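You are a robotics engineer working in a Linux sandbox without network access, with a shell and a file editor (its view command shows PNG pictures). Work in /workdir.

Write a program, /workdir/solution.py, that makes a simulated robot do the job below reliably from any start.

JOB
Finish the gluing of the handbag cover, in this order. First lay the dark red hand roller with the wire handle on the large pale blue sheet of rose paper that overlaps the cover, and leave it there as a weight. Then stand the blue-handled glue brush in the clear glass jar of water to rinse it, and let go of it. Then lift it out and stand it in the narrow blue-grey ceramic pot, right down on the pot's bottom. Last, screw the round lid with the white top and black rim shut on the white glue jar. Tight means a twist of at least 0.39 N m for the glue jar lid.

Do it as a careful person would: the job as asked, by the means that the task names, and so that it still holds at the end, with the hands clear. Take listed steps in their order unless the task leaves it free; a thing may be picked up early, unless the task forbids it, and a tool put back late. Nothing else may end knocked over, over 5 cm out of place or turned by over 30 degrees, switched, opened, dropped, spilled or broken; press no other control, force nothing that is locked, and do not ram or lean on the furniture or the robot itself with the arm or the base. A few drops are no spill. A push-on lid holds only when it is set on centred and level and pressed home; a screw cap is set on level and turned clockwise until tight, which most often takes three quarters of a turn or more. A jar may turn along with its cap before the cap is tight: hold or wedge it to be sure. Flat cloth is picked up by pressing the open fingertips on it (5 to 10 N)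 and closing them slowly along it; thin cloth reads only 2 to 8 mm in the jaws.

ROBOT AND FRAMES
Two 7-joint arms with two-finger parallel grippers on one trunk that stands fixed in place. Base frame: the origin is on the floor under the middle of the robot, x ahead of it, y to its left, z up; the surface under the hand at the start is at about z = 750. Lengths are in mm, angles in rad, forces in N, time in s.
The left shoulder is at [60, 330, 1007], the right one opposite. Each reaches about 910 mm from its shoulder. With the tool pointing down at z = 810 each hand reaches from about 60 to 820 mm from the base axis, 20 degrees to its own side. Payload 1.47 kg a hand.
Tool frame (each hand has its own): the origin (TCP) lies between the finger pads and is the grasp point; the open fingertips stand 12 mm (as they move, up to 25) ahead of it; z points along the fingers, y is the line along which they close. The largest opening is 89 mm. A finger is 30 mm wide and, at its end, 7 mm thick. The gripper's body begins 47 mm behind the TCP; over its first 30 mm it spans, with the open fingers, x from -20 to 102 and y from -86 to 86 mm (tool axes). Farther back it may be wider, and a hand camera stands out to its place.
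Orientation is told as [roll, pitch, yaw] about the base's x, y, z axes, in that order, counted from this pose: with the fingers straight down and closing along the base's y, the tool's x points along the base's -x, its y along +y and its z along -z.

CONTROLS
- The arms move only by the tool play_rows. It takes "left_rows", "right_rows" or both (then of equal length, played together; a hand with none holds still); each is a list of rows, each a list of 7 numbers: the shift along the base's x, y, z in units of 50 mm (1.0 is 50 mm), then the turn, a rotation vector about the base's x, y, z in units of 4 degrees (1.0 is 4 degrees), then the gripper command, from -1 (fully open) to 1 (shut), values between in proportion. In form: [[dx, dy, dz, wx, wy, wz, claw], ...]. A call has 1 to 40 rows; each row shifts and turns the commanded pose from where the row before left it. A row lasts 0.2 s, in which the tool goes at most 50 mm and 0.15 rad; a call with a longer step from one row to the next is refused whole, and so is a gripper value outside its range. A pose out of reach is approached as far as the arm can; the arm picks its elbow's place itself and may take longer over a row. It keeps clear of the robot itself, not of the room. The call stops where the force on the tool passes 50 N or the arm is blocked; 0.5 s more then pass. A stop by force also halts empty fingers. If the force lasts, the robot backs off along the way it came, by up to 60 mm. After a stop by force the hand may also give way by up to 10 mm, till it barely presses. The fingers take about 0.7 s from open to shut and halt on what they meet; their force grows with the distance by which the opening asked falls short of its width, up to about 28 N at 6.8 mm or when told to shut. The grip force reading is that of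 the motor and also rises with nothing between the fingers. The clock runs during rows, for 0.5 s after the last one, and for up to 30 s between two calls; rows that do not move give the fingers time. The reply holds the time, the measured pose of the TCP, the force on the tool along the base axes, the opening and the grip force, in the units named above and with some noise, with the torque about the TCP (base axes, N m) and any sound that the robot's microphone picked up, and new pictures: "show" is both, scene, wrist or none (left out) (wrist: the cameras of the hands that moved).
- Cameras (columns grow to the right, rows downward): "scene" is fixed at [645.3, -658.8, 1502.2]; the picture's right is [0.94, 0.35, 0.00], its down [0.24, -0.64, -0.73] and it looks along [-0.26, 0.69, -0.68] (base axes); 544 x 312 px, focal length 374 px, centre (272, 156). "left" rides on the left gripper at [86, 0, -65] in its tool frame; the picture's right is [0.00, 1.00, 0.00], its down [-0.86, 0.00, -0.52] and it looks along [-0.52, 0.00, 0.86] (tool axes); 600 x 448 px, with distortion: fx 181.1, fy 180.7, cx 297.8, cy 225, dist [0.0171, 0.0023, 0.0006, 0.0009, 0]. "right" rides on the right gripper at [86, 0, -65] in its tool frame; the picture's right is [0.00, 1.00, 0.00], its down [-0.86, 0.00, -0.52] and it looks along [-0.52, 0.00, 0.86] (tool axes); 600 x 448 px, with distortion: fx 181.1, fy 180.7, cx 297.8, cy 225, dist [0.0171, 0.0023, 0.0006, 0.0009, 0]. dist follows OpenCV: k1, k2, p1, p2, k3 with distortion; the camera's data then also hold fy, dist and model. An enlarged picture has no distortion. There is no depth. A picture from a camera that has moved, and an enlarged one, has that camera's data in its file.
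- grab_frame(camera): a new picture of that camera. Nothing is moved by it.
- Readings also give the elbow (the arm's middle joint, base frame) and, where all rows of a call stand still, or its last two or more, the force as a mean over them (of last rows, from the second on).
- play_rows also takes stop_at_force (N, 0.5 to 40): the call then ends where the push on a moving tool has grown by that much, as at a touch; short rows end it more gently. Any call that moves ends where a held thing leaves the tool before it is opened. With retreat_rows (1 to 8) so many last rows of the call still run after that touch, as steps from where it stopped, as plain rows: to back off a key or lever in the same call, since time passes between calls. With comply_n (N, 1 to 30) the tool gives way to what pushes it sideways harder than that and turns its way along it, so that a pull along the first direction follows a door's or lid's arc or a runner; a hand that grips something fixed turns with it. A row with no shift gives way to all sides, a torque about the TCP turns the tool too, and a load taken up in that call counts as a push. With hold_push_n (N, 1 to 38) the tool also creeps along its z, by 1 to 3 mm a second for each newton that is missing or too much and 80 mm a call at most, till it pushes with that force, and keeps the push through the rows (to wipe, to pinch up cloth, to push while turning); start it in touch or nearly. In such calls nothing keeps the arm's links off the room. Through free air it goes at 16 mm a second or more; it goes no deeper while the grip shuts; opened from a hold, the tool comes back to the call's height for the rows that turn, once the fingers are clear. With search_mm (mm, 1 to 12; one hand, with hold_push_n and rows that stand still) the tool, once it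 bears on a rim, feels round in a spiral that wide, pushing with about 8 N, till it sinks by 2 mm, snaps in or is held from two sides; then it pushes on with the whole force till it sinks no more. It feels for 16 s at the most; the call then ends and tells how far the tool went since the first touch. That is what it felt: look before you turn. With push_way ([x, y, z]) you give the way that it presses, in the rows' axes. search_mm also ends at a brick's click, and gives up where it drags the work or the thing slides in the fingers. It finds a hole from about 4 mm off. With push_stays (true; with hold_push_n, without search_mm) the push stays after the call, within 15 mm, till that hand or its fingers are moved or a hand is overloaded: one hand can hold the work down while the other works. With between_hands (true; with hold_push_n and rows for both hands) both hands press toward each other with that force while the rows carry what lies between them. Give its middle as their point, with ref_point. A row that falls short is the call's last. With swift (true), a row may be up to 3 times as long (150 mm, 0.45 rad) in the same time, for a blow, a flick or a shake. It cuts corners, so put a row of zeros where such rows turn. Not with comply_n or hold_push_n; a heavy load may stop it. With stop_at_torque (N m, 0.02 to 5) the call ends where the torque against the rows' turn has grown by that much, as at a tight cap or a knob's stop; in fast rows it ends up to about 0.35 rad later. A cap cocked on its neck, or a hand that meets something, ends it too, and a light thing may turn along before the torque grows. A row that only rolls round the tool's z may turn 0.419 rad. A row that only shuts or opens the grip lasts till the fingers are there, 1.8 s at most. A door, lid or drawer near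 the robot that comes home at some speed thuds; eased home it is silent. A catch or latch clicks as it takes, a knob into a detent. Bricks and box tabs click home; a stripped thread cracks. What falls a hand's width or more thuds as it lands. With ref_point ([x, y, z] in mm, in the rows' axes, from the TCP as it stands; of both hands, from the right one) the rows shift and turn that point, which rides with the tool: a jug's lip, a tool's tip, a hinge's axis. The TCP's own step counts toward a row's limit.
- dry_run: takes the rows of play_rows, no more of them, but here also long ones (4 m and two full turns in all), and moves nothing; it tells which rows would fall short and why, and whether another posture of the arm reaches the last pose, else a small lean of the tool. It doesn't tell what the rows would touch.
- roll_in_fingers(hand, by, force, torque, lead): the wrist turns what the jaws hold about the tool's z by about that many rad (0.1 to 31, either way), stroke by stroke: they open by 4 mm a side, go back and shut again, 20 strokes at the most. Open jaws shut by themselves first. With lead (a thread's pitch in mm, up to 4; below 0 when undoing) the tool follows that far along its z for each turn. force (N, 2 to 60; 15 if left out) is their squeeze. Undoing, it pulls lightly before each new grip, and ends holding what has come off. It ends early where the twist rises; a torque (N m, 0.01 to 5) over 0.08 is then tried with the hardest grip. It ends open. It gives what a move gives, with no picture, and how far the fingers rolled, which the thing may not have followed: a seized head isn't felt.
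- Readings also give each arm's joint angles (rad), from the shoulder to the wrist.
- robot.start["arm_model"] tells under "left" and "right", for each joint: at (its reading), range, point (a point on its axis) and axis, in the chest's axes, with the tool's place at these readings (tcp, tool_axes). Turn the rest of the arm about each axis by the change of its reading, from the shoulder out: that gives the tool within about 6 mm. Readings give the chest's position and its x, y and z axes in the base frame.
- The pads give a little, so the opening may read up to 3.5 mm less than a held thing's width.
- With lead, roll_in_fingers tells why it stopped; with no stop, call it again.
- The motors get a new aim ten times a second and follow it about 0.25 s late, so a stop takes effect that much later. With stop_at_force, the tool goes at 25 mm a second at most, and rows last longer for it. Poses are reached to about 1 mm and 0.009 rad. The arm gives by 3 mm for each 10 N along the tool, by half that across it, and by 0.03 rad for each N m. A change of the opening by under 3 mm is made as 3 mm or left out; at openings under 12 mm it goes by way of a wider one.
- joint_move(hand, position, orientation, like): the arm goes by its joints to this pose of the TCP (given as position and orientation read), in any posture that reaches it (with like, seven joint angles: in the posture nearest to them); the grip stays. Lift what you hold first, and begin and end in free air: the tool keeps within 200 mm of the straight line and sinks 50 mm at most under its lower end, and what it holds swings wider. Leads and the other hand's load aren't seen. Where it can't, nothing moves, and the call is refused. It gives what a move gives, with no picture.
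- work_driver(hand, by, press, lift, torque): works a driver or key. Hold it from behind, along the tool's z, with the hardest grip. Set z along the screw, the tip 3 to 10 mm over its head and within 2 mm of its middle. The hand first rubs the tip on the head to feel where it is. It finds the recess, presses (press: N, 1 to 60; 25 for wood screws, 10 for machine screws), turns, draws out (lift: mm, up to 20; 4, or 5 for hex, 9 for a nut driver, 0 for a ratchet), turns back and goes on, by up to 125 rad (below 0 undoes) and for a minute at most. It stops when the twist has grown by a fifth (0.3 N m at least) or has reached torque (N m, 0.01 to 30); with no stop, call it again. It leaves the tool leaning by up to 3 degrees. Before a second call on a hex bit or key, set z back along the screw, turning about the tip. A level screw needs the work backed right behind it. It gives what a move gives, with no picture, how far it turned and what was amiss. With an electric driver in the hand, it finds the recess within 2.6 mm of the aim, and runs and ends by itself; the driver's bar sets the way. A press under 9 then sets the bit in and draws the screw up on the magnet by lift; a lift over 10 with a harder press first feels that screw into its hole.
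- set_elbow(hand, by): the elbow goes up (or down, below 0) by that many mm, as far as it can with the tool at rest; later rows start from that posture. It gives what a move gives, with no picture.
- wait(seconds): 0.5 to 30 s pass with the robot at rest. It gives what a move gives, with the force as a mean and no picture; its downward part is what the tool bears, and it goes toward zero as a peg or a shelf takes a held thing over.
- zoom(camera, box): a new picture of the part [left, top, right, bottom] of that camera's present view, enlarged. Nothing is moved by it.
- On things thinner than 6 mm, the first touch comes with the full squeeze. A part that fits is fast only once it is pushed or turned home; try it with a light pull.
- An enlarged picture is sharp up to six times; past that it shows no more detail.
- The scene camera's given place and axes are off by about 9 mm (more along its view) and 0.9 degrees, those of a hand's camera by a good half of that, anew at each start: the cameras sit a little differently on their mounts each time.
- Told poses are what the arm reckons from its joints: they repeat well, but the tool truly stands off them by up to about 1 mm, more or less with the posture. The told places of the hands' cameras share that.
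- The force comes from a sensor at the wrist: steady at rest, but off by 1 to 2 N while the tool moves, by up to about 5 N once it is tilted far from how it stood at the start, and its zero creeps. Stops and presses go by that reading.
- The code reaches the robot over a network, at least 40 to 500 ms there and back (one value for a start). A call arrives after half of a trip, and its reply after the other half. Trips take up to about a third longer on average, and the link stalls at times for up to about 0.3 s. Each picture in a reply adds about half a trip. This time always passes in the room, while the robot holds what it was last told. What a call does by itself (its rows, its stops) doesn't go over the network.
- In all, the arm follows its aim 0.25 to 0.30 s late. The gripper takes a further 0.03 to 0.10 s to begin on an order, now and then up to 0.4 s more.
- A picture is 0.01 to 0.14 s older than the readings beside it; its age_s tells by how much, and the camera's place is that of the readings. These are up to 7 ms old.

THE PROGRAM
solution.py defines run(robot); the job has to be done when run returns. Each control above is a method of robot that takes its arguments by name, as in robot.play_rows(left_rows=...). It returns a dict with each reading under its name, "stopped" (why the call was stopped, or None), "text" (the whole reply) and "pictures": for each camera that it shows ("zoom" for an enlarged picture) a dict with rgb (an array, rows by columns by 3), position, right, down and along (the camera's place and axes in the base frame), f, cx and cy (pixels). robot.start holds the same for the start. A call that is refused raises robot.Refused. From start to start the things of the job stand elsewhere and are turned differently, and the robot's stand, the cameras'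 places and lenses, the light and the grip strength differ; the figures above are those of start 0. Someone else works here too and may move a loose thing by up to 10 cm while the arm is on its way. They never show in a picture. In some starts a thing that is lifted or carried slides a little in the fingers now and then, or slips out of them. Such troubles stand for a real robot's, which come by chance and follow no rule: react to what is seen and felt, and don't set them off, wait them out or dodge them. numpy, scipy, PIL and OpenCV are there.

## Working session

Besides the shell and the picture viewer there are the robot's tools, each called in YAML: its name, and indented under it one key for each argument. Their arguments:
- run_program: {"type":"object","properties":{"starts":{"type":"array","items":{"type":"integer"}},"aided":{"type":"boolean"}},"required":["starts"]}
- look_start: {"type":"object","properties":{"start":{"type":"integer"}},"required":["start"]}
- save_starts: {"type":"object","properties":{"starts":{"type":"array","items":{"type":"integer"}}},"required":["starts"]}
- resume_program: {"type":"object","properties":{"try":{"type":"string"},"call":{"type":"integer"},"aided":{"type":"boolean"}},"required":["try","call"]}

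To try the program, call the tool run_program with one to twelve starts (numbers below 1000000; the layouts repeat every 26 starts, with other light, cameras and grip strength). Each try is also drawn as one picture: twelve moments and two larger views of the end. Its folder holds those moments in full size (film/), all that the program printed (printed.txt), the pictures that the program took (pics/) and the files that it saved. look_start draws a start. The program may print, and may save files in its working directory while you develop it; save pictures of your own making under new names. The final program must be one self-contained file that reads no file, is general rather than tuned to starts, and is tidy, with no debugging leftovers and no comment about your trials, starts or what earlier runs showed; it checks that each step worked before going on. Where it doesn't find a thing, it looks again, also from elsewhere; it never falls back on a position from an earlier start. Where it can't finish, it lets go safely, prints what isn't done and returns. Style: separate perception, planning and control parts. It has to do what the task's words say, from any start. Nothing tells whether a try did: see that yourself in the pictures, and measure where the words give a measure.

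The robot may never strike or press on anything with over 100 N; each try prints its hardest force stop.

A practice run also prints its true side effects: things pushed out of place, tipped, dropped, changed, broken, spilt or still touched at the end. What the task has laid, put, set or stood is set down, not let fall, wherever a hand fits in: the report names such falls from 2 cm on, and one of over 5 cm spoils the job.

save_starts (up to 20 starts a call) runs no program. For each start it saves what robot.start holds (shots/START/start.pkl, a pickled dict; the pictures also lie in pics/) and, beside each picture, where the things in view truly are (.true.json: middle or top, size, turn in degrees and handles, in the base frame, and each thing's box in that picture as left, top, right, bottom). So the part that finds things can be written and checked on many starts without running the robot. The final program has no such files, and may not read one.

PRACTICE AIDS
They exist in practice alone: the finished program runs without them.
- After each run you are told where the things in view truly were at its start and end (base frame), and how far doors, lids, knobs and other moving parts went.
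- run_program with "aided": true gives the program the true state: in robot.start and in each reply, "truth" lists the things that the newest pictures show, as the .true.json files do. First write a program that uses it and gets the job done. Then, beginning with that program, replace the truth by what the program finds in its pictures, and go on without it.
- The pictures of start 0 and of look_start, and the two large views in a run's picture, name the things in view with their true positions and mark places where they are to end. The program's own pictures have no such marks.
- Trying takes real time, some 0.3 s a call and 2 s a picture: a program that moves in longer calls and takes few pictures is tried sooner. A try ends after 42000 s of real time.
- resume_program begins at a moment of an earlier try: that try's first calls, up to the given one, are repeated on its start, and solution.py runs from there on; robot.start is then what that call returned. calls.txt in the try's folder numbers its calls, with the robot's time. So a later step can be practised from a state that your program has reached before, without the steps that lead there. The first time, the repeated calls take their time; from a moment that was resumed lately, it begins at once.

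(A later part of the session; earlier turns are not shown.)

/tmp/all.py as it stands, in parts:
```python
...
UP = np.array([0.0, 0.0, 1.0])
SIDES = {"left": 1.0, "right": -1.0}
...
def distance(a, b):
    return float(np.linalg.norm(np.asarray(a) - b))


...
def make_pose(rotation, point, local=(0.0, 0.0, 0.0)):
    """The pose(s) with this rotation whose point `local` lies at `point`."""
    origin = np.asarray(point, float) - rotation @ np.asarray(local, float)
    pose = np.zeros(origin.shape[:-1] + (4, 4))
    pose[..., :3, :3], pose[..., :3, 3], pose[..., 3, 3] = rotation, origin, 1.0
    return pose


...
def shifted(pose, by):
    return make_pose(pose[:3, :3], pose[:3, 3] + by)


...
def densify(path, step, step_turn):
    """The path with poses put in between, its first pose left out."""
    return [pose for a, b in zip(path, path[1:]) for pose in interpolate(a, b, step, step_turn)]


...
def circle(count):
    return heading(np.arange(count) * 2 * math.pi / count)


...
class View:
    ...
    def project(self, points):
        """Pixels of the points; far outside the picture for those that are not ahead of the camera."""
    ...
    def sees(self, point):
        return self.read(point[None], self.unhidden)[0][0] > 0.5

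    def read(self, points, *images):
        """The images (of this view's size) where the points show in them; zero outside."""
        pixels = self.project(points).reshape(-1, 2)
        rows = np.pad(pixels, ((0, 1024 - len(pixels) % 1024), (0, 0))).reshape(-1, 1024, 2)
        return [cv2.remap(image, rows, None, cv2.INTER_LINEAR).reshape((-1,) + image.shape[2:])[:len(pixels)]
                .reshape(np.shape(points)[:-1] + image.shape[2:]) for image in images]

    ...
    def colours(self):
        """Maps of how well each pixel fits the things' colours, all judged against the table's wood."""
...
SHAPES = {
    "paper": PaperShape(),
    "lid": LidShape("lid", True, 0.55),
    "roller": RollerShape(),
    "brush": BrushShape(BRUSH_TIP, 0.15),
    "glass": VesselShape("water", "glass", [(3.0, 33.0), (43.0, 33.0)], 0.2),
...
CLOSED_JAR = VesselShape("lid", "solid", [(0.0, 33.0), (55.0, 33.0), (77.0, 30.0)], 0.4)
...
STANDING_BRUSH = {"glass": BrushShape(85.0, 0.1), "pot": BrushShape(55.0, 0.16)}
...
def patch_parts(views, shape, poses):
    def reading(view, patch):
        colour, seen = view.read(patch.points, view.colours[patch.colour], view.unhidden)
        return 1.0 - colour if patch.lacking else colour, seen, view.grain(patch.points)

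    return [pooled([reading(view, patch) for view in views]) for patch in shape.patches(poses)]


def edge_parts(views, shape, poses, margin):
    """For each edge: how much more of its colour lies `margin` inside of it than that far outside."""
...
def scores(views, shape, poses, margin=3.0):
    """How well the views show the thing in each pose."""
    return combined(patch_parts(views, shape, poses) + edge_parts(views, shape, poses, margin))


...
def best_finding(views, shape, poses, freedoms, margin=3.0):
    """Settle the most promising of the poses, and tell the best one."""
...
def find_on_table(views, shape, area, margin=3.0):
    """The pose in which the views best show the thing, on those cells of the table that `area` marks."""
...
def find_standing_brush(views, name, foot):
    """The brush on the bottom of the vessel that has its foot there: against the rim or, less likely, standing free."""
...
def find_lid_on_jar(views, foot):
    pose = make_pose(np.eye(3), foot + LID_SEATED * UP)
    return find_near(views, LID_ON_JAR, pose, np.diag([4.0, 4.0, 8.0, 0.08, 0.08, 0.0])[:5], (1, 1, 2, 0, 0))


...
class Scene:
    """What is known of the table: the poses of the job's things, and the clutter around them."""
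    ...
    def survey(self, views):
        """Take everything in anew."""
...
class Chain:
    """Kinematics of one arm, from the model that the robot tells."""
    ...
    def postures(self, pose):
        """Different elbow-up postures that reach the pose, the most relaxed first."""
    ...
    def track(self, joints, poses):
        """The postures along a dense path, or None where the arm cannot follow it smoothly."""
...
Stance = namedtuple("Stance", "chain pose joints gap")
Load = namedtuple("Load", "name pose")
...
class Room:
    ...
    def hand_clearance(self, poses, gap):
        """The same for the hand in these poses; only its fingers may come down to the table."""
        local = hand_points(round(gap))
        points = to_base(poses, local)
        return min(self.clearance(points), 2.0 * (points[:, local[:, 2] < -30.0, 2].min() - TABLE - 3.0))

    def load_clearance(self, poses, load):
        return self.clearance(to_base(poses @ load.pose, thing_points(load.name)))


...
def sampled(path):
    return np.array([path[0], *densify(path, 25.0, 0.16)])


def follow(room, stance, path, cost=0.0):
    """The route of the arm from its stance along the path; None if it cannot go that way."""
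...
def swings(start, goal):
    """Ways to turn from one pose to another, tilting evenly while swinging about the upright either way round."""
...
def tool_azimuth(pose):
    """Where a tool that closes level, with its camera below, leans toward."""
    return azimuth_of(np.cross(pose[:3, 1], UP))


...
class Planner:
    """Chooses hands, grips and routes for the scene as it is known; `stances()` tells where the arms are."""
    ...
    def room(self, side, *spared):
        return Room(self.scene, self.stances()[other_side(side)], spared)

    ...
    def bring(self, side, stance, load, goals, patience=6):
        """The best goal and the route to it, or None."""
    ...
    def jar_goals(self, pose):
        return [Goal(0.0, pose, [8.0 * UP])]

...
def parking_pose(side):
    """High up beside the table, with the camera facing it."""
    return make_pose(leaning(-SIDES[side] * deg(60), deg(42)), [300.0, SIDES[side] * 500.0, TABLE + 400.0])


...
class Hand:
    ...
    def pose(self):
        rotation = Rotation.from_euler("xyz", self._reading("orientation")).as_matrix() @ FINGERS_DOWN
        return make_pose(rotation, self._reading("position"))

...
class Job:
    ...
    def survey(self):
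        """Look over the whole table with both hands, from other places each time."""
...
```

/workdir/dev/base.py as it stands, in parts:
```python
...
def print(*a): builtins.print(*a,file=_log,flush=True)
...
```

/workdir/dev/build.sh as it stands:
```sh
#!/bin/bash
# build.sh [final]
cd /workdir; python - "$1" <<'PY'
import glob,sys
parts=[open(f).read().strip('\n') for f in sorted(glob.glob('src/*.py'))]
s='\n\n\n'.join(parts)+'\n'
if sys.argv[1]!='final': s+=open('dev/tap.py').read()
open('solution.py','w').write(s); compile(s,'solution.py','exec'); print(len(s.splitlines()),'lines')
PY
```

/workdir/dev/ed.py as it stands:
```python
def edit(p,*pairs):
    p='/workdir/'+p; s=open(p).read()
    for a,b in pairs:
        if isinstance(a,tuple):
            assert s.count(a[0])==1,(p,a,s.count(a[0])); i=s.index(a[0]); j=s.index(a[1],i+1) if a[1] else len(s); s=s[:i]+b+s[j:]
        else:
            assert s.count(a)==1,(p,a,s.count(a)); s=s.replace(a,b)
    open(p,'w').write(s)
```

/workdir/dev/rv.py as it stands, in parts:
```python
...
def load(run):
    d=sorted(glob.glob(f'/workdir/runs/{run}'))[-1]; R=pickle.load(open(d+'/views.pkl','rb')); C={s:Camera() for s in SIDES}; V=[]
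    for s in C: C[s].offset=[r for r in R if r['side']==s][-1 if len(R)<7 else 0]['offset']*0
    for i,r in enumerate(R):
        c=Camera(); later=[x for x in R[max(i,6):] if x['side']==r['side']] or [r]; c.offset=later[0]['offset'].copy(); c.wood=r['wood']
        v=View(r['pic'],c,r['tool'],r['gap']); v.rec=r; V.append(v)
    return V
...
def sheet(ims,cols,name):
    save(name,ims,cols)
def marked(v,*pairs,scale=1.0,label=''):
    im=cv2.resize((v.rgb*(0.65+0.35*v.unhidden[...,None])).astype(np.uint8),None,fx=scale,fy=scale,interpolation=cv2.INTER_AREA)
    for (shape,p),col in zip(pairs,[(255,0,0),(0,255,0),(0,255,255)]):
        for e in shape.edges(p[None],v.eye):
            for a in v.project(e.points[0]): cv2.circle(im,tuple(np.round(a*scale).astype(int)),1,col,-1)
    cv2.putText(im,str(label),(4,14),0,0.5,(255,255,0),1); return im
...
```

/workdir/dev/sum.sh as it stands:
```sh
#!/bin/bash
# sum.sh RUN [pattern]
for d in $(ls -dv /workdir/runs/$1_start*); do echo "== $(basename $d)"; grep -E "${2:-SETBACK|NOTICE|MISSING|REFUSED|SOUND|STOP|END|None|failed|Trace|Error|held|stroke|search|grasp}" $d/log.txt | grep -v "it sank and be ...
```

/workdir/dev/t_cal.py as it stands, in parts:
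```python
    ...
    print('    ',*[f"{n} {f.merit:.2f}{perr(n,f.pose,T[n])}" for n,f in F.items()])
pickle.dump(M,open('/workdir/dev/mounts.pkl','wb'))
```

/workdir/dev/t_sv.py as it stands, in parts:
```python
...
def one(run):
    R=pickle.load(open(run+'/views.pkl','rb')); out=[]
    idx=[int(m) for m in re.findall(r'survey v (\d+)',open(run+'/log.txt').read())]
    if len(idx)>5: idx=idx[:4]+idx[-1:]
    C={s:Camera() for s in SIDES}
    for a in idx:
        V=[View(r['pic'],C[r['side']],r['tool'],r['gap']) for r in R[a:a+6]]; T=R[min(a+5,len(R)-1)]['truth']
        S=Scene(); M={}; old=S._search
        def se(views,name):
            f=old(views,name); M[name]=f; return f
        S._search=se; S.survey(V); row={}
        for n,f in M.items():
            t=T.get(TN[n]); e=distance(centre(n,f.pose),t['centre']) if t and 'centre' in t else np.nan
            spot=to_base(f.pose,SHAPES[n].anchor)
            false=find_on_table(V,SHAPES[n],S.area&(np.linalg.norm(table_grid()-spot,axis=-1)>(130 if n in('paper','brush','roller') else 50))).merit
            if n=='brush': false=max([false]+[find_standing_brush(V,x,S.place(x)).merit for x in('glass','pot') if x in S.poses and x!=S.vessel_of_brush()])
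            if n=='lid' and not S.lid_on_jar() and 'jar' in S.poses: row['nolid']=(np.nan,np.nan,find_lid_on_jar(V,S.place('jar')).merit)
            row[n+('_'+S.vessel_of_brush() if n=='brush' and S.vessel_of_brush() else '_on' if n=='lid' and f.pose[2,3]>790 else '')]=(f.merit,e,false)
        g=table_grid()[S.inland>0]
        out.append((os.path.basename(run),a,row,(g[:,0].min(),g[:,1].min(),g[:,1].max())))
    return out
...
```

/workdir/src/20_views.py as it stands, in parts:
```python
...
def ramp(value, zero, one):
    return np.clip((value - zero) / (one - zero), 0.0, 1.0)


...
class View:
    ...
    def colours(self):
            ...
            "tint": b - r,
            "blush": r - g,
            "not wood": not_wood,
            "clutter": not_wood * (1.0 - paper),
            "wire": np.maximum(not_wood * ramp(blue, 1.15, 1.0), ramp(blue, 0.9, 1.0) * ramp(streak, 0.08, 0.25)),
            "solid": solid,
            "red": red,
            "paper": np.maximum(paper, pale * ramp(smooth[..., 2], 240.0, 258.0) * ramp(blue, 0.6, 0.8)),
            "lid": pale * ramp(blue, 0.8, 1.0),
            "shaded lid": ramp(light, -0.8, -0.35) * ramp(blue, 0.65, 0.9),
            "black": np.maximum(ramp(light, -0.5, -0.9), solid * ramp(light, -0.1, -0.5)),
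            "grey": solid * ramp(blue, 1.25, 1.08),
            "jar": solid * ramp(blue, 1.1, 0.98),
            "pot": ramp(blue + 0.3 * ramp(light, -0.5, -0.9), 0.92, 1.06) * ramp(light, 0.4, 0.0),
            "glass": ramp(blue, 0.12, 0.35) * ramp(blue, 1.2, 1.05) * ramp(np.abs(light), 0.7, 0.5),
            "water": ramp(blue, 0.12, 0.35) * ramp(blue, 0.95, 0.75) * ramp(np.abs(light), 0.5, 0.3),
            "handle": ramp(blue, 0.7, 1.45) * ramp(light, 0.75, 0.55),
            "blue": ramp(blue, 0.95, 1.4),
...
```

```bash
python -c "print([s%26 for s in [3120, 47061, 88090, 140403, 201010, 333325, 410000, 555555, 600556, 710329, 820050, 909985]])"
```

```text
[0, 1, 2, 3, 4, 5, 6, 13, 8, 9, 10, 11]
```

```bash
cd /workdir; dev/sum.sh 020 "SETBACK|NOTICE|MISSING|REFUSED|SOUND|STOP|ELBOW|failed|Trace|None" 170; echo; grep -E "survey|TAKE|CARRY" runs/020_start600556/log.txt | cut -c1-260 | tail -12; echo; grep -vE " stroke| feel|grasp" runs/020_start909985/log.txt | tail -32 | cut -c1-200
```

```text
== 020_start3120
146  review glass v [18] moved None m0.00  
155  review glass v [23] moved None m0.44  
== 020_start47061
152  review glass v [18] moved None m0.00  
162  review glass v [23] moved None m0.57  
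== 020_start88090
150  review glass v [18] moved None m0.00  
159  review glass v [23] moved None m0.23  
283 survey v 48 paper 1.6[568. 146. 750.] glass 3.8[391. 223. 750.] pot 1.8[ 209. -258.  750.] jar 2.3[ 380. -100.  750.] roller 3.7[604. 153. 750.] lid 1.8[ 659. -163.  
== 020_start140403
140  review glass v [18] moved None m0.00  
148  review glass v [23] moved None m0.48  
== 020_start201010
141  review glass v [18] moved None m0.00  
217  review pot v [39] moved None m0.35  
== 020_start333325
146  review glass v [18] moved None m0.00  
== 020_start410000
156  review glass v [18] moved None m0.00  
240  review pot v [39] moved None m0.39  
256  review pot v [45] moved None m0.01  
== 020_start555555
143  review glass v [18] moved None m0.00  
151  review glass v [23] moved None m0.31  
== 020_start600556
139  review glass v [18] moved None m0.00  
147  review glass v [23] moved None m0.08  
450 survey v 61 paper 1.7[618. 147. 750.] glass 3.9[313. 123. 750.] pot 2.4[ 467. -106.  750.] roller 3.9[653. 154. 750.] brush 3.2[ 496. -103.  894.] MISSING
450  review jar v [68, 70] moved None m0.13  
450  review lid v [72, 74] moved None m0.53  
450 SETBACK the lid is not to be seen on the jar call 234
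485 survey v 75 paper 1.6[618. 147. 750.] glass 3.6[311. 124. 750.] pot 2.5[ 466. -107.  750.] roller 4.1[653. 154. 750.] brush 3.7[ 495. -102.  894.] MISSING
485 SETBACK the lid is not to be seen on the jar call 250
520 survey v 81 paper 1.6[618. 147. 750.] glass 3.8[312. 124. 750.] pot 2.4[ 466. -106.  750.] roller 4.0[653. 154. 750.] brush 3.6[ 496. -104.  894.] MISSING
520 SETBACK the lid is not to be seen on the jar call 266
554 survey v 87 paper 1.7[617. 148. 750.] glass 3.8[313. 123. 750.] pot 2.4[ 467. -106.  750.] roller 4.0[653. 154. 750.] brush 2.9[ 496. -103.  895.] MISSING
554 SETBACK the lid is not to be seen on the jar call 282
587 survey v 93 paper 1.6[618. 147. 750.] glass 3.8[311. 124. 750.] pot 2.5[ 467. -107.  750.] roller 4.2[654. 154. 750.] brush 4.0[ 495. -103.  894.] MISSING
587 SETBACK the lid is not to be seen on the jar call 298
622 survey v 99 paper 1.6[617. 147. 750.] glass 3.8[311. 124. 750.] pot 2.5[ 466. -106.  750.] roller 4.1[653. 154. 750.] brush 3.5[ 496. -104.  893.] MISSING
622 SETBACK the lid is not to be seen on the jar call 314
== 020_start710329
147  review glass v [18] moved None m0.00  
157  review glass v [23] moved None m0.30  
== 020_start820050
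136  review glass v [18] moved None m0.00  
== 020_start909985
158  review glass v [18] moved None m0.00  
168  review glass v [23] moved None m0.34  
488 SETBACK there is no free way to carry the jar call 214

182 TAKE brush left [349.4 140.8 888.2] az10/12.9 cost 1.1 call 89 (1s)
204 CARRY brush [ 470.7 -107.   907.3] az0/38.9 top 1040 cost 0.3 call 102
254 survey v 48 paper 1.6[618. 147. 750.] glass 4.1[313. 124. 750.] pot 2.5[ 466. -107.  750.] jar 2.1[ 400. -373.  750.] roller 4.0[654. 153. 750.] brush 3.9[ 496. -104.  896.] lid 1.8[ 709. -165.  750.] 
254 TAKE jar left [ 397.4 -362.4  784.1] az-75/65.0 cost 0.6 call 130 (0s)
273 TAKE lid right [ 709.  -164.6  775.9] az12/22.0 cost 3.6 call 139 (4s)
291 CARRY lid [ 401.3 -372.4  861.9] az130/22.1 top 915 cost 2.6 call 148
450 survey v 61 paper 1.7[618. 147. 750.] glass 3.9[313. 123. 750.] pot 2.4[ 467. -106.  750.] roller 3.9[653. 154. 750.] brush 3.2[ 496. -103.  894.] MISSING
485 survey v 75 paper 1.6[618. 147. 750.] glass 3.6[311. 124. 750.] pot 2.5[ 466. -107.  750.] roller 4.1[653. 154. 750.] brush 3.7[ 495. -102.  894.] MISSING
520 survey v 81 paper 1.6[618. 147. 750.] glass 3.8[312. 124. 750.] pot 2.4[ 466. -106.  750.] roller 4.0[653. 154. 750.] brush 3.6[ 496. -104.  894.] MISSING
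554 survey v 87 paper 1.7[617. 148. 750.] glass 3.8[313. 123. 750.] pot 2.4[ 467. -106.  750.] roller 4.0[653. 154. 750.] brush 2.9[ 496. -103.  895.] MISSING
587 survey v 93 paper 1.6[618. 147. 750.] glass 3.8[311. 124. 750.] pot 2.5[ 467. -107.  750.] roller 4.2[654. 154. 750.] brush 4.0[ 495. -103.  894.] MISSING
622 survey v 99 paper 1.6[617. 147. 750.] glass 3.8[311. 124. 750.] pot 2.5[ 466. -106.  750.] roller 4.1[653. 154. 750.] brush 3.5[ 496. -104.  893.] MISSING

168  review glass v [23] moved None m0.34  
168  review glass v [25] moved 0.2 m2.83  
176  review glass v [26, 28] moved 0.3 m3.32  
176  review brush v [26, 28] moved 21.1 m4.86  [331.8 224.2 881.2] az-55/29.3
210 survey v 29 paper 1.6[568. 146. 750.] glass 2.2[359. 186. 750.] pot 2.7[ 382. -109.  750.] jar 1.8[ 249. -235.  750.] roller 3.1[604. 151. 750.] brush 4.3[332. 221. 878.] lid 1.8[ 659. -163.  750.
210 TAKE brush right [332.4 218.  889.9] az95/16.0 cost 1.0 call 89 (4s)
222  review glass v [35, 37] moved 1.4 m2.46  
222  review brush v [35, 37] moved 1.2 m5.70  [331.9 222.1 879.2] az-57/30.7
225  review glass v [38, 40] moved 0.4 m2.49  
225  review brush v [38, 40] moved 5.3 m6.64  [330.9 223.4 884.3] az-56/29.0
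235 CARRY brush [ 382.5 -105.2  906. ] az80/39.2 top 1038 cost 0.4 call 102
239  held brush v [41, 43] m4.35 shift [3.2 0.4 3.4] turn [-0.1  0.8  0.1]  > 
239  review pot v [41] moved 1.6 m1.41  
248  review pot v [44] moved 0.3 m2.34  
254  review pot v [45, 47] moved 0.9 m2.52  
254  review brush v [45, 47] moved 25.2 m4.31  [387.  -72.4 889.5] az-99/21.0
289 survey v 48 paper 1.6[569. 146. 750.] glass 4.2[359. 186. 750.] pot 2.5[ 382. -109.  750.] jar 2.1[ 249. -235.  750.] roller 3.3[604. 150. 750.] brush 2.4[387. -74. 888.] lid 1.8[ 659. -164.  750.
289 TAKE jar left [ 249.1 -224.   784.1] az-90/65.0 cost 2.1 call 130 (1s)
305  review jar v [54] moved 4.0 m2.28  
307  review jar v [55] moved 0.2 m2.33  
313 CARRY jar [ 277.9 -200.8  784.3] az-45/64.8 top 879 cost 1.0 call 138
321  review jar v [56] moved 0.7 m2.04  
321 TAKE lid right [ 659.2 -163.6  775.9] az0/22.0 cost 3.5 call 142 (3s)
336  review lid v [57] moved 0.5 m1.70  
338  review lid v [58] moved 0.4 m1.71  
345 CARRY lid [ 285.8 -209.2  863. ] az160/22.1 top 916 cost 2.6 call 151
357  held lid v [59, 60] m2.88 shift [ 1.6  1.5 -1.6] turn [ 0.  0. -0.]  > 
378  search [ 286.4 -208.8  824.7] > [ 287.4 -209.6  817.8]
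488 SETBACK there is no free way to carry the jar call 214
545 survey v 61 paper 1.6[568. 145. 750.] glass 3.5[359. 185. 750.] pot 2.6[ 381. -108.  750.] jar 1.5[ 249. -234.  750.] roller 3.6[604. 150. 750.] brush 1.8[386. -73. 887.] lid 1.9[ 249. -234.  811.
579 survey v 67 paper 1.6[568. 146. 750.] glass 4.1[360. 186. 750.] pot 2.6[ 381. -109.  750.] jar 1.6[ 249. -234.  750.] roller 3.0[604. 150. 750.] brush 2.3[387. -73. 888.] lid 1.9[ 248. -234.  812.
579 END calls 248 views 73 real 1488s
```

```bash
cd /workdir; cat dev/rv.py
```

```text
from lib import *
def load(run):
    d=sorted(glob.glob(f'/workdir/runs/{run}'))[-1]; R=pickle.load(open(d+'/views.pkl','rb')); C={s:Camera() for s in SIDES}; V=[]
    for s in C: C[s].offset=[r for r in R if r['side']==s][-1 if len(R)<7 else 0]['offset']*0
    for i,r in enumerate(R):
        c=Camera(); later=[x for x in R[max(i,6):] if x['side']==r['side']] or [r]; c.offset=later[0]['offset'].copy(); c.wood=r['wood']
        v=View(r['pic'],c,r['tool'],r['gap']); v.rec=r; V.append(v)
    return V
def held(v,name):
    for s,l in v.rec['loads'].items():
        if l and l[0]==name: return v.rec['stances'][s][0]@l[1]
    return v.rec['poses'].get(name)
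def sheet(ims,cols,name):
    save(name,ims,cols)
def marked(v,*pairs,scale=1.0,label=''):
    im=cv2.resize((v.rgb*(0.65+0.35*v.unhidden[...,None])).astype(np.uint8),None,fx=scale,fy=scale,interpolation=cv2.INTER_AREA)
    for (shape,p),col in zip(pairs,[(255,0,0),(0,255,0),(0,255,255)]):
        for e in shape.edges(p[None],v.eye):
            for a in v.project(e.points[0]): cv2.circle(im,tuple(np.round(a*scale).astype(int)),1,col,-1)
    cv2.putText(im,str(label),(4,14),0,0.5,(255,255,0),1); return im
if __name__=='__main__':
    V=load(sys.argv[1]); ims=[]
    for a in sys.argv[2:]:
        i,*names=a.split(':'); v=V[int(i)]
        ims.append(cv2.resize(marked(v,*[(SHAPES[n],held(v,n)) for n in names],label=i),(480,360),interpolation=cv2.INTER_AREA))
    sheet(ims,3,'rv')
```

```bash
cd /workdir/dev; cat > /tmp/a.py <<'EOF'
import sys; sys.path.insert(0,'/workdir/dev')
from rv import *
V=load('020_start600556')
foot=np.array([401,-371,750.]); P=make_pose(np.eye(3),foot)
ims=[]
for i in list(range(61,67))+[68,70]:
    v=V[i]; c=v.project(foot+40*UP); print(i,c,v.eye.round(),v.sees(foot+40*UP), 'closed',scores([v],CLOSED_JAR,P[None]).round(2),[ (np.round(a,2),np.round(b,2)) for a,b in patch_parts([v],CLOSED_JAR,P[None])+edge_parts([v],CLOSED_JAR,P[None],3.0)])
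    if i>66: ims.append(cv2.resize(marked(v,(CLOSED_JAR,P)),(300,300))); continue
    im=marked(v,(CLOSED_JAR,P),scale=3,label=i); im=np.pad(im,((400,400),(400,400),(0,0))); x,y=np.clip(np.round(c*3).astype(int)+400,150,[2400,1900]); ims.append(cv2.resize(im[y-150:y+150,x-150:x+150],(300,300)))
sheet(ims,4,'rv')
S=Scene(); W=V[61:67]; S.survey(W)
for sh in (SHAPES['jar'],CLOSED_JAR):
    f=find_on_table(W,sh,S.area); print(f.merit,f.pose[:3,3]); f=best_finding(W,sh,P[None],sh.freedoms); print(' at truth',f.merit,f.pose[:3,3])
print(find_lid_on_jar(W,foot).merit)
EOF
OMP_NUM_THREADS=1 python /tmp/a.py 2>&1 | sed 's/array//g' | cut -c1-220
```

```text
61 [ 93.  274.4] [ 312.  237. 1125.] True closed [0.1] [(([0.1]), ([1.])), (([0.8]), ([1.])), (([0.9]), ([1.]))]
62 [ 362.8 -254.4] [ 477.   78. 1126.] False closed [0.] [(([0.5]), ([0.])), (([0.5]), ([0.])), (([0.5]), ([0.]))]
63 [464.4 270. ] [ 656.  245. 1126.] True closed [0.1] [(([0.1]), ([1.])), (([0.8]), ([1.])), (([0.7]), ([1.]))]
64 [200.5 130.3] [ 312. -236. 1126.] True closed [0.] [(([0.]), ([1.])), (([0.9]), ([1.])), (([0.8]), ([1.]))]
65 [263.6 319. ] [ 478.  -78. 1127.] True closed [0.2] [(([0.2]), ([1.])), (([0.9]), ([1.])), (([0.8]), ([1.]))]
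66 [395.3 193.7] [ 656. -246. 1126.] True closed [0.1] [(([0.1]), ([1.])), (([0.9]), ([1.])), (([0.9]), ([1.]))]
68 [295.  265.2] [ 245.  586. 1136.] True closed [0.] [(([0.]), ([1.])), (([1.]), ([1.])), (([0.5]), ([1.]))]
70 [299.8 288. ] [ 243. -589. 1138.] True closed [0.6] [(([0.9]), ([1.])), (([0.7]), ([1.])), (([0.9]), ([1.]))]
0.43805416657574564 [ 680.3 -516.4  750. ]
 at truth 0.07305846682787773 [ 399.7 -372.5  750. ]
0.3120565436968826 [550.5  92.5 750. ]
 at truth 0.16390444595390352 [ 399.3 -371.   750. ]
0.020517877300919696
```

View /workdir/v/rv.png

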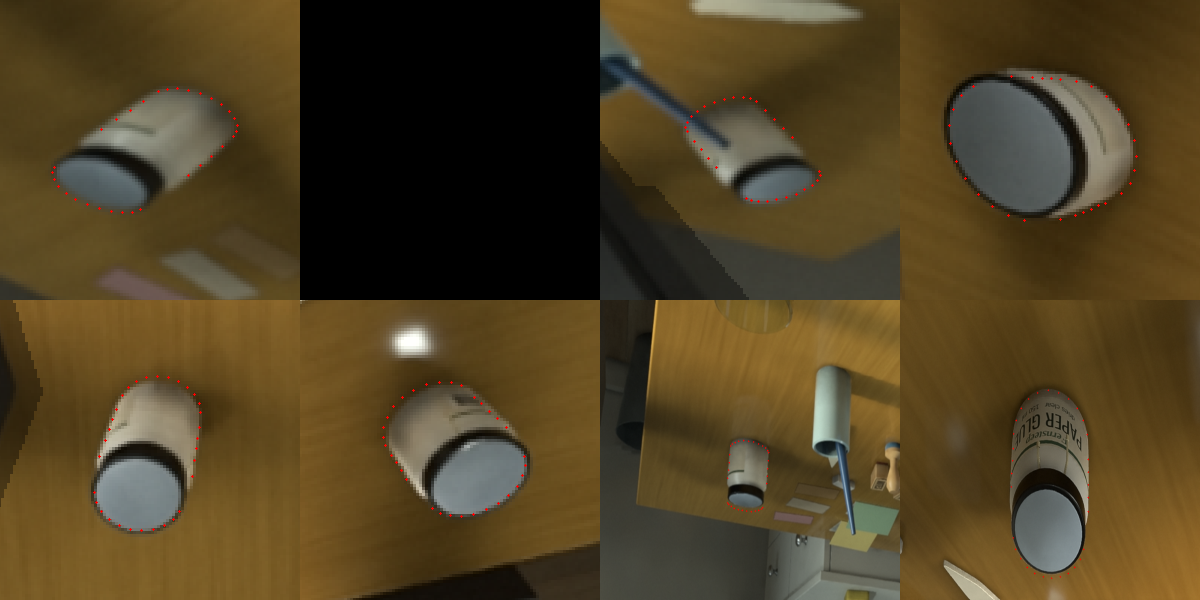

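```bash
cd /workdir/dev; cat > /tmp/b.py <<'EOF'
import sys,re; sys.path.insert(0,'/workdir/dev')
from rv import *
def feats(v,pts):
    v.colours
    sm=cv2.GaussianBlur(v.rgb.astype(np.float32)+8,(0,0),0.6)/v.camera.wood
    c,s=v.read(pts,sm.astype(np.float32),v.unhidden)
    if (s>0.99).mean()<0.8: return None
    c=c[s>0.99]; return np.log(c[:,2]/c[:,0]),np.log(c.prod(1))/3
rows={'closed':[],'open':[],'table':[]}
for d in sorted(glob.glob('/workdir/runs/020*'))+sorted(glob.glob('/workdir/runs/013*')):
    V=load(os.path.basename(d)); idx=[int(m) for m in re.findall(r'survey v (\d+)',open(d+'/log.txt').read())]
    if 'start2604' in d: continue
    jar=V[idx[1]].rec['poses']['jar'][:3,3]; lid=V[idx[1]].rec['poses']['lid'][:3,3]
    for kind,a,foot,h in (('open',idx[0],jar,79.5),('closed',idx[4],jar,76.5),('table',idx[0],lid,12.5)):
        out=[]
        for v in V[a:a+6]:
            f=feats(v,foot+h*UP+16*circle(8))
            if f is None or distance(v.eye,foot)>560: continue
            g=feats(v,foot+(h-4)*UP+30.5*circle(24)); w=feats(v,foot+75*circle(24))
            wl=np.median(w[1][np.abs(w[0])<0.15]) if w is not None and (np.abs(w[0])<0.15).any() else np.nan
            out.append([np.median(f[0]),np.median(f[1]),np.median(g[1])-np.median(f[1]) if g else np.nan,wl])
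        rows[kind].append((os.path.basename(d)[9:],np.nanmean(out,0)))
for k,r in rows.items():
    A=np.array([x[1] for x in r]); print(k,'blue,light,rim,wood: min',A.min(0).round(2).tolist(),'med',np.median(A,0).round(2).tolist(),'max',A.max(0).round(2).tolist())
for n,a in sorted(rows['closed'],key=lambda x:x[1][1])[:5]: print(n,a.round(2).tolist())
EOF
OMP_NUM_THREADS=1 python /tmp/b.py 2>&1 | tail -12
```

```text
closed blue,light,rim,wood: min [0.83, -0.25, -0.92, -0.48] med [1.11, 0.6, -0.71, -0.11] max [1.19, 0.76, 0.48, -0.05]
open blue,light,rim,wood: min [0.800000011920929, -0.46000000834465027, 0.10999999940395355, -0.3400000035762787] med [0.8899999856948853, -0.15000000596046448, 0.30000001192092896, -0.10999999940395355] max [0.9399999976158142, -0.009999999776482582, 0.8299999833106995, -0.019999999552965164]
table blue,light,rim,wood: min [1.12, 0.64, -1.1, -0.13] med [1.15, 0.76, -0.97, -0.03] max [1.2, 0.79, -0.73, 0.01]
130002 [0.8999999761581421, -0.25, 0.47999998927116394, -0.05000000074505806]
1045 [0.8299999833106995, -0.20999999344348907, 0.3400000035762787, -0.14000000059604645]
600556 [1.190000057220459, 0.1599999964237213, -0.7200000286102295, -0.47999998927116394]
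910008 [1.1200000047683716, 0.47999998927116394, -0.6399999856948853, -0.20999999344348907]
410000 [1.09, 0.5, -0.72, -0.19]
```

```bash
cd /workdir; cat > /tmp/e.py <<'EOF'
import sys; sys.path.insert(0,'/workdir/dev')
from ed import edit
edit('src/20_views.py',
('''            "lid": pale * ramp(blue, 0.8, 1.0),
''','''            "lid": np.maximum(pale * ramp(blue, 0.8, 1.0), ramp(light, -0.2, 0.1) * ramp(np.abs(blue - 1.17), 0.2, 0.1)),
'''))
EOF
python /tmp/e.py; dev/build.sh; cd dev; head -12 lib.py; sed -i 's/    if len(idx)>5: idx=idx\[:4\]+idx\[-1:\]/    idx=idx[:1]+idx[3:4]+idx[-1:] if os.environ.get("FEW") else idx[:4]+idx[-1:]/' t_sv.py; FEW=1 OMP_NUM_THREADS=1 timeout 570 python t_sv.py 013 020 2>&1 | sed 's/ | err med[^|]*//' | cut -c1-200 | tail -11
```

```text
2106 lines
import glob,sys,pickle,time
sys.path.insert(0,'/workdir/dev')
src=''.join(open(f).read()+'\n\n' for f in sorted(glob.glob('/workdir/src/*.py')))
exec(compile(src,'/tmp/all.py','exec')); open('/tmp/all.py','w').write(src)
from data import survey
from viz import save
def views_of(k,mounts=None,n=6):
    C={s:Camera() for s in SIDES}
    if mounts is not None:
        for s in C: C[s].offset=np.array(mounts[s])
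    return [View(x['pic'],C[x['side']],x['pose'],x['gap']) for x in survey(k)[:n]]
def truth_of(k):
brush        n25 merit med 2.0 low 0.96(020/88090:48) 1.65(020/140403:0)| false 1.14(020/410000:0) 0.96(020/88090:48)
brush_glass  n1 merit med 5.0 low 4.96(013/130002:48)| false 0.35(013/130002:48)
brush_pot    n46 merit med 3.4 low 1.36(020/88090:65) 2.17(020/410000:54)| false 0.38(013/52009:61) 0.38(020/410000:67)
glass        n72 merit med 3.9 low 2.48(013/130002:48) 3.16(020/201010:61)| false 1.65(020/710329:61) 1.18(013/52009:61)
jar          n72 merit med 2.1 low 1.66(020/333325:59) 1.73(020/909985:67)| false 0.76(013/999997:61) 0.74(020/201010:61)
lid          n49 merit med 1.8 low 1.71(020/600556:48) 1.72(013/5210:0)| false 0.42(020/410000:54) 0.42(013/52009:48)
lid_on       n23 merit med 3.2 low 2.91(013/110:61) 2.91(020/909985:67)| false 0.51(013/999997:61) 0.43(020/47061:61)
nolid        n49 merit med nan low nan(013/1045:0) nan(013/1045:48)| false 0.05(020/600556:48) 0.03(020/47061:48)
paper        n72 merit med 1.6 low 1.54(013/999997:48) 1.54(020/47061:48)| false 0.86(020/201010:61) 0.75(020/333325:59)
pot          n72 merit med 2.4 low 1.33(013/130002:83) 1.57(013/130002:0)| false 1.07(013/999997:61) 0.94(020/600556:48)
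roller       n72 merit med 3.6 low 2.52(020/140403:0) 2.77(020/333325:0)| false 0.04(013/1045:71) 0.03(020/333325:59)
```

```bash
cd /workdir/dev; grep -E "review|survey" ../runs/020_start88090/log.txt | sed -n '/^2[34]/,$p' | cut -c1-230 | head -8; cat > /tmp/a.py <<'EOF'
import sys; sys.path.insert(0,'/workdir/dev')
from rv import *
V=load('020_start88090')
P=V[48].rec['poses']['brush']; foot=V[48].rec['poses']['pot'][:3,3]; sh=STANDING_BRUSH['pot']
ims=[];ms=[]
for i in list(range(48,54)):
    v=V[i]; c=v.project(foot+120*UP); print(i,c,v.eye.round(),scores([v],sh,P[None]).round(2),[ (np.round(a,2),np.round(b,2)) for a,b in edge_parts([v],sh,P[None],3.0)])
    for L,im in ((ims,marked(v,(sh,P),scale=2,label=i)),(ms,cv2.resize((v.colours['handle']*v.unhidden*255).astype(np.uint8),None,fx=2,fy=2)[...,None].repeat(3,2))):
        im=np.pad(im,((400,400),(400,400),(0,0))); x,y=np.clip(np.round(c*2).astype(int)+400,150,[1800,1500]); L.append(cv2.resize(im[y-120:y+120,x-120:x+120],(220,220)))
sheet(ims+ms,6,'rv')
print(find_standing_brush(V[48:54],'pot',foot))
EOF
OMP_NUM_THREADS=1 python /tmp/a.py 2>&1 | sed 's/array//g' | cut -c1-220
```

```text
235  review pot v [41] moved 1.3 m1.28  
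243  review pot v [44] moved 0.4 m1.07  
248  review pot v [45, 47] moved 0.7 m2.04  
248  review brush v [45, 47] moved 21.8 m2.75  [ 189.1 -284.3  892. ] az50/17.4
283 survey v 48 paper 1.6[568. 146. 750.] glass 3.8[391. 223. 750.] pot 1.8[ 209. -258.  750.] jar 2.3[ 380. -100.  750.] roller 3.7[604. 153. 750.] lid 1.8[ 659. -163.  750.] MISSING
283  review pot v [55, 57] moved 1.6 m1.80  
283  review brush v [55, 57] moved 1.7 m2.64  [ 189. -283.  891.] az52/17.3
300  review jar v [58] moved 2.1 m2.29  
48 [-207.9  -31. ] [ 304.  172. 1134.] [0.] [(([0.5]), ([0.])), (([0.5]), ([0.]))]
49 [727.7 -27.8] [ 504.   92. 1133.] [0.] [(([0.5]), ([0.])), (([0.5]), ([0.]))]
50 [333.4 328.8] [ 610.  309. 1135.] [0.] [(([0.5]), ([0.])), (([0.5]), ([0.]))]
51 [201.9   9.4] [ 295. -168. 1128.] [0.] [(([0.8]), ([0.1])), (([0.5]), ([0.]))]
52 [183.5 351.1] [ 513.  -85. 1129.] [0.] [(([0.5]), ([0.])), (([0.5]), ([0.]))]
53 [409.1 265.2] [ 613. -317. 1127.] [0.2] [(([0.6]), ([1.])), (([0.4]), ([1.]))]
Finding(pose=([[  -1. ,    0. ,    0.1,  191.6],
       [   0. ,    1. ,    0.2, -284.9],
       [  -0.1,    0.2,   -1. ,  895.7],
       [   0. ,    0. ,    0. ,    1. ]]), merit=np.float64(0.9454979581011373))
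```

View /workdir/v/rv.png

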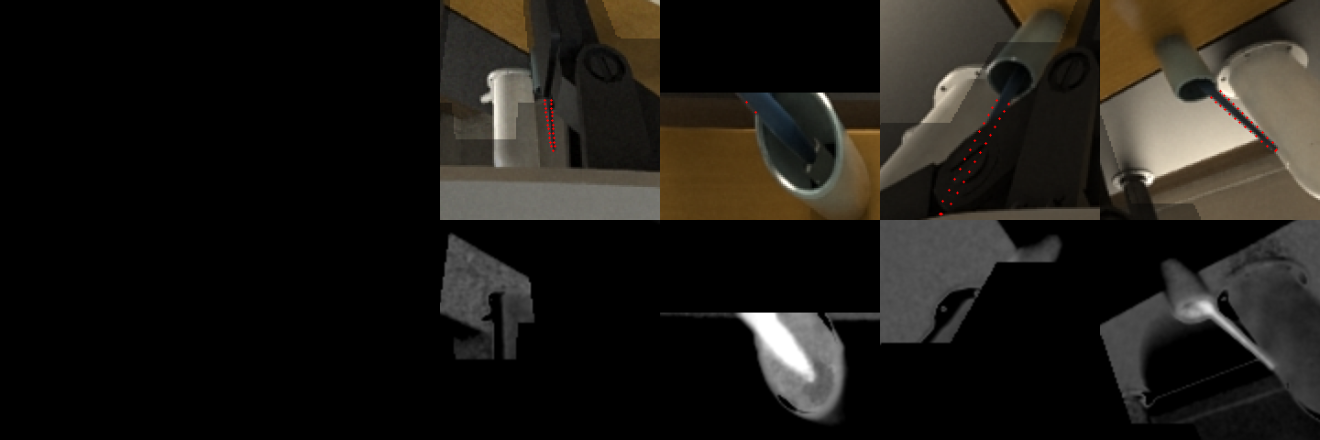

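```bash
cd /workdir/dev; cat > /tmp/a.py <<'EOF'
import sys; sys.path.insert(0,'/workdir/dev')
from rv import *
V=load('020_start909985'); S=Scene(); S.survey(V[48:54]); r=V[60].rec; home=V[55].rec['poses']['jar'][:3,3]
S.poses=dict(r['poses']); S.poses['lid']=shifted(S['jar'],64*UP)
start=pickle.load(open(glob.glob('/workdir/shots/*/start.pkl')[0],'rb'))
ch={s:Chain(start,s) for s in SIDES}
st={'left':Stance(ch['left'],*r['stances']['left']),'right':Stance(ch['right'],parking_pose('right'),ch['right'].postures(parking_pose('right'))[0],85.)}
P=Planner(S,lambda:st); load=Load(*r['loads']['left']); lp=st['left'].pose@load.pose
goal=make_pose(lp[:3,:3],home); tool=goal@np.linalg.inv(load.pose); room=P.room('left','jar')
print(st['left'].joints,tool[:3,3],np.degrees(tool_azimuth(tool)),len(ch['left'].postures(tool)),'hand clearance',room.hand_clearance(tool[None],65),room.hand_clearance(st['left'].pose[None],65))
print(P.bring('left',st['left'],load,P.jar_goals(goal)) is None)
EOF
OMP_NUM_THREADS=1 python /tmp/a.py 2>&1 | tail -3
```

```text
[ 1.2  0.9  0.2  2.2  0.7 -1.2 -0.2] [ 241.3 -230.9  784.2] 134.9482168127283 6 hand clearance -0.43625760078430176 24.596803665161133
True
```

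```bash
cd /workdir/dev; cat >> /tmp/a.py <<'EOF'
goal=make_pose((V[55].rec['stances']['left'][0]@load.pose)[:3,:3],home); tool=goal@np.linalg.inv(load.pose)
print(V[55].rec['stances']['left'][1],np.degrees(tool_azimuth(tool)),np.round(ch['left'].postures(tool),2).tolist(),'hand clearance',room.hand_clearance(tool[None],65))
print(P.bring('left',st['left'],load,P.jar_goals(goal)) is None)
for lift in (25,55,95,140):
    up=shifted(st['left'].pose,lift*UP); over=shifted(tool,lift*UP)
    for sw,ac in swings(up,over):
        ps=sampled([*ac,shifted(tool,8*UP)]); tr=ch['left'].track(st['left'].joints,densify([st['left'].pose,*ac,tool],45,.25))
        print(lift,room.load_clearance(ps,load).round(1),round(room.hand_clearance(ps,65),1),None if tr is None else tr[-1].round(2), follow(room,st['left'],[*ac,tool]) is None)
EOF
OMP_NUM_THREADS=1 python /tmp/a.py 2>&1 | tail -6
```

```text
[ 0.7  0.7  0.3  2.3 -0.6 -0.9 -0.1] 90.18355695359158 [[0.79, 0.89, 0.24, 2.23, -0.56, -1.01, -0.15], [1.36, 0.94, -0.4, 2.16, -0.56, -1.23, 0.34], [1.48, 0.55, -0.34, 2.22, 2.57, 0.86, -2.74], [1.99, 0.75, -0.84, 2.26, 2.64, 1.04, -2.45], [0.31, 0.77, 0.83, 2.13, 2.64, 0.5, 2.83], [1.01, 0.53, 0.12, 2.19, 2.56, 0.74, -2.95]] hand clearance 3.4655261039733887
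True
25 1.0 5.3 [ 0.8  0.9  0.2  2.2 -0.6 -1.  -0.1] False
55 1.0 5.3 [ 0.8  0.9  0.2  2.2 -0.6 -1.  -0.1] False
95 1.0 5.3 [ 0.8  0.9  0.3  2.2 -0.6 -1.  -0.2] False
140 1.0 5.3 [ 0.7  0.9  0.3  2.2 -0.6 -1.  -0.2] False
```

```bash
cd /workdir/runs; for d in 01[1-3]* 020*; do grep -E "review (roller|lid|jar|paper|pot|glass)" $d/log.txt | awk -v d=$d '{for(i=1;i<=NF;i++) if($i=="moved" && $(i+1)!="None" && $(i+1)>7) print d,$0}' | cut -c1-120; done | head -20; for d in 013* 020*; do grep -E " held " $d/log.txt | python -c "
import sys,re
for l in sys.stdin:
    a=[float(x) for x in re.findall(r'-?\d+\.\d*',l.split('shift')[1])[:6]]
    if max(map(abs,a[:3]))>5 or max(map(abs,a[3:]))>6: print('$d',l.strip()[:110])"; done
```

```text
011_start11 190  review lid v [40] moved 7.2 m1.82 err[-6.   0.1  0.2] 
011_start27 336  review glass v [40, 42] moved 98.7 m1.45 err[-82.1 -48.3   0.5] 
011_start27 336  review glass v [44] moved 15.3 m1.46 err[-82.2 -63.6   0.5] 
011_start6 114  review glass v [16] moved 129.9 m2.09 err[-130.5    4.6    0.5] 
011_start6 120  review glass v [21] moved 59.6 m1.65 err[-130.3   64.2    0.5] 
011_start6 125  review glass v [22] moved 144.5 m1.75 err[-169.8  203.2    0.5] 
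011_start6 252  review glass v [37] moved 131.0 m2.19 err[-131.1  -12.2    0.5] 
011_start6 258  review glass v [38] moved 131.2 m1.73 err[-0.5  0.4  0.5] 
011_start6 262  review glass v [45] moved 130.8 m2.23 err[-131.2    5.6    0.5] 
011_start6 268  review glass v [46] moved 130.8 m1.68 err[-0.5  0.9  0.5] 
011_start6 406  review glass v [61] moved 131.7 m2.15 err[-131.3  -18.5    0.5] 
011_start6 412  review glass v [62] moved 132.2 m1.97 err[-0.4  0.5  0.5] 
011_start6 416  review glass v [69] moved 132.2 m2.17 err[-131.3  -17.7    0.5] 
011_start6 422  review glass v [70] moved 131.9 m1.99 err[-0.7  0.6  0.5] 
011_start6 562  review glass v [85] moved 132.7 m2.14 err[-131.1   27.1    0.5] 
011_start6 569  review glass v [86] moved 147.0 m1.64 err[-171.1  168.6    0.5] 
011_start6 574  review glass v [91] moved 137.7 m1.68 err[-128.6   37.6    0.5] 
011_start6 578  review glass v [92] moved 138.1 m1.70 err[-171.7  168.8    0.5] 
011_start6 718  review glass v [107] moved 131.7 m2.14 err[-130.7  -21.3    0.5] 
011_start6 724  review glass v [108] moved 133.1 m2.19 err[0.6 0.7 0.5] Traceback (most recent call last):
  File "<string>", line 4, in <module>
    a=[float(x) for x in re.findall(r'-?\d+\.\d*',l.split('shift')[1])[:6]]
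                                                  ~~~~~~~~~~~~~~~~^^^
IndexError: list index out of range
Traceback (most recent call last):
  File "<string>", line 4, in <module>
    a=[float(x) for x in re.findall(r'-?\d+\.\d*',l.split('shift')[1])[:6]]
                                                  ~~~~~~~~~~~~~~~~^^^
IndexError: list index out of range
Traceback (most recent call last):
  File "<string>", line 4, in <module>
    a=[float(x) for x in re.findall(r'-?\d+\.\d*',l.split('shift')[1])[:6]]
                                                  ~~~~~~~~~~~~~~~~^^^
IndexError: list index out of range
```

```bash
cd /workdir; cat > dev/moves.py <<'EOF'
import sys,re,glob,os
for p in sys.argv[1:]:
  for d in sorted(glob.glob(f'/workdir/runs/{p}*')):
    n=os.path.basename(d); lying=True
    for l in open(d+'/log.txt'):
        if 'grasp brush' in l: lying=False
        m=re.search(r'(review|NOTICE) (\w+) .* moved ([\d.]+)',l)
        if m and float(m[3])>7 and (m[2]!='brush' or lying): print(n,l.strip()[:90])
        if ' held ' in l and 'shift' in l:
            a=[float(x) for x in re.findall(r'-?\d+\.\d*',l.split('shift')[1])[:6]]
            if max(map(abs,a[:3]))>5 or max(map(abs,a[3:]))>6: print(n,l.strip()[:100])
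EOF
python dev/moves.py 012 013 020 | head -30
```

```text
012_start33 328  held lid v [55, 56] m3.21 shift [-7.3  0.9 -0.6] turn [0.  3.4 0. ] err[ 3.9 -8.4 -4.4] > err[ 
012_start36 73  review roller v [9] moved 8.5 m5.00 err[0.3 0.5 4.4]
012_start36 319  held lid v [55, 56] m3.01 shift [-1.6  0.   5.1] turn [-0.   5.7  0. ] err[ 4.1 -1.6  3.6] > er
012_start37 138  review glass v [22] moved 29.9 m2.97 err[10.1 30.1  0.5]
012_start37 293  held brush v [46, 48] m2.37 shift [-5.8  0.7  1.5] turn [ 0.1 -0.8  0.3] err[-0.4 -0.4  0.2] > 
012_start37 293  review glass v [50] moved 21.7 m3.26 err[ 3.7 23.2  0.5]
012_start37 438  review glass v [78] moved 24.6 m3.12 err[ 7.2 26.3  0.5]
013_start1045 148  review glass v [23] moved 10.3 m1.67
013_start1045 152  review glass v [24, 26] moved 8.0 m2.55
013_start52009 167  review glass v [23] moved 9.2 m0.71
013_start780007 77  review roller v [9] moved 8.7 m4.03
020_start201010 225  review pot v [44] moved 10.6 m1.09
020_start201010 230  review pot v [45, 47] moved 9.1 m2.25
020_start410000 250  review pot v [44] moved 12.2 m0.96
020_start410000 256  review pot v [49] moved 8.8 m2.11
020_start710329 78  review roller v [9] moved 7.7 m5.46
020_start710329 147  review glass v [22] moved 7.5 m3.45
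```

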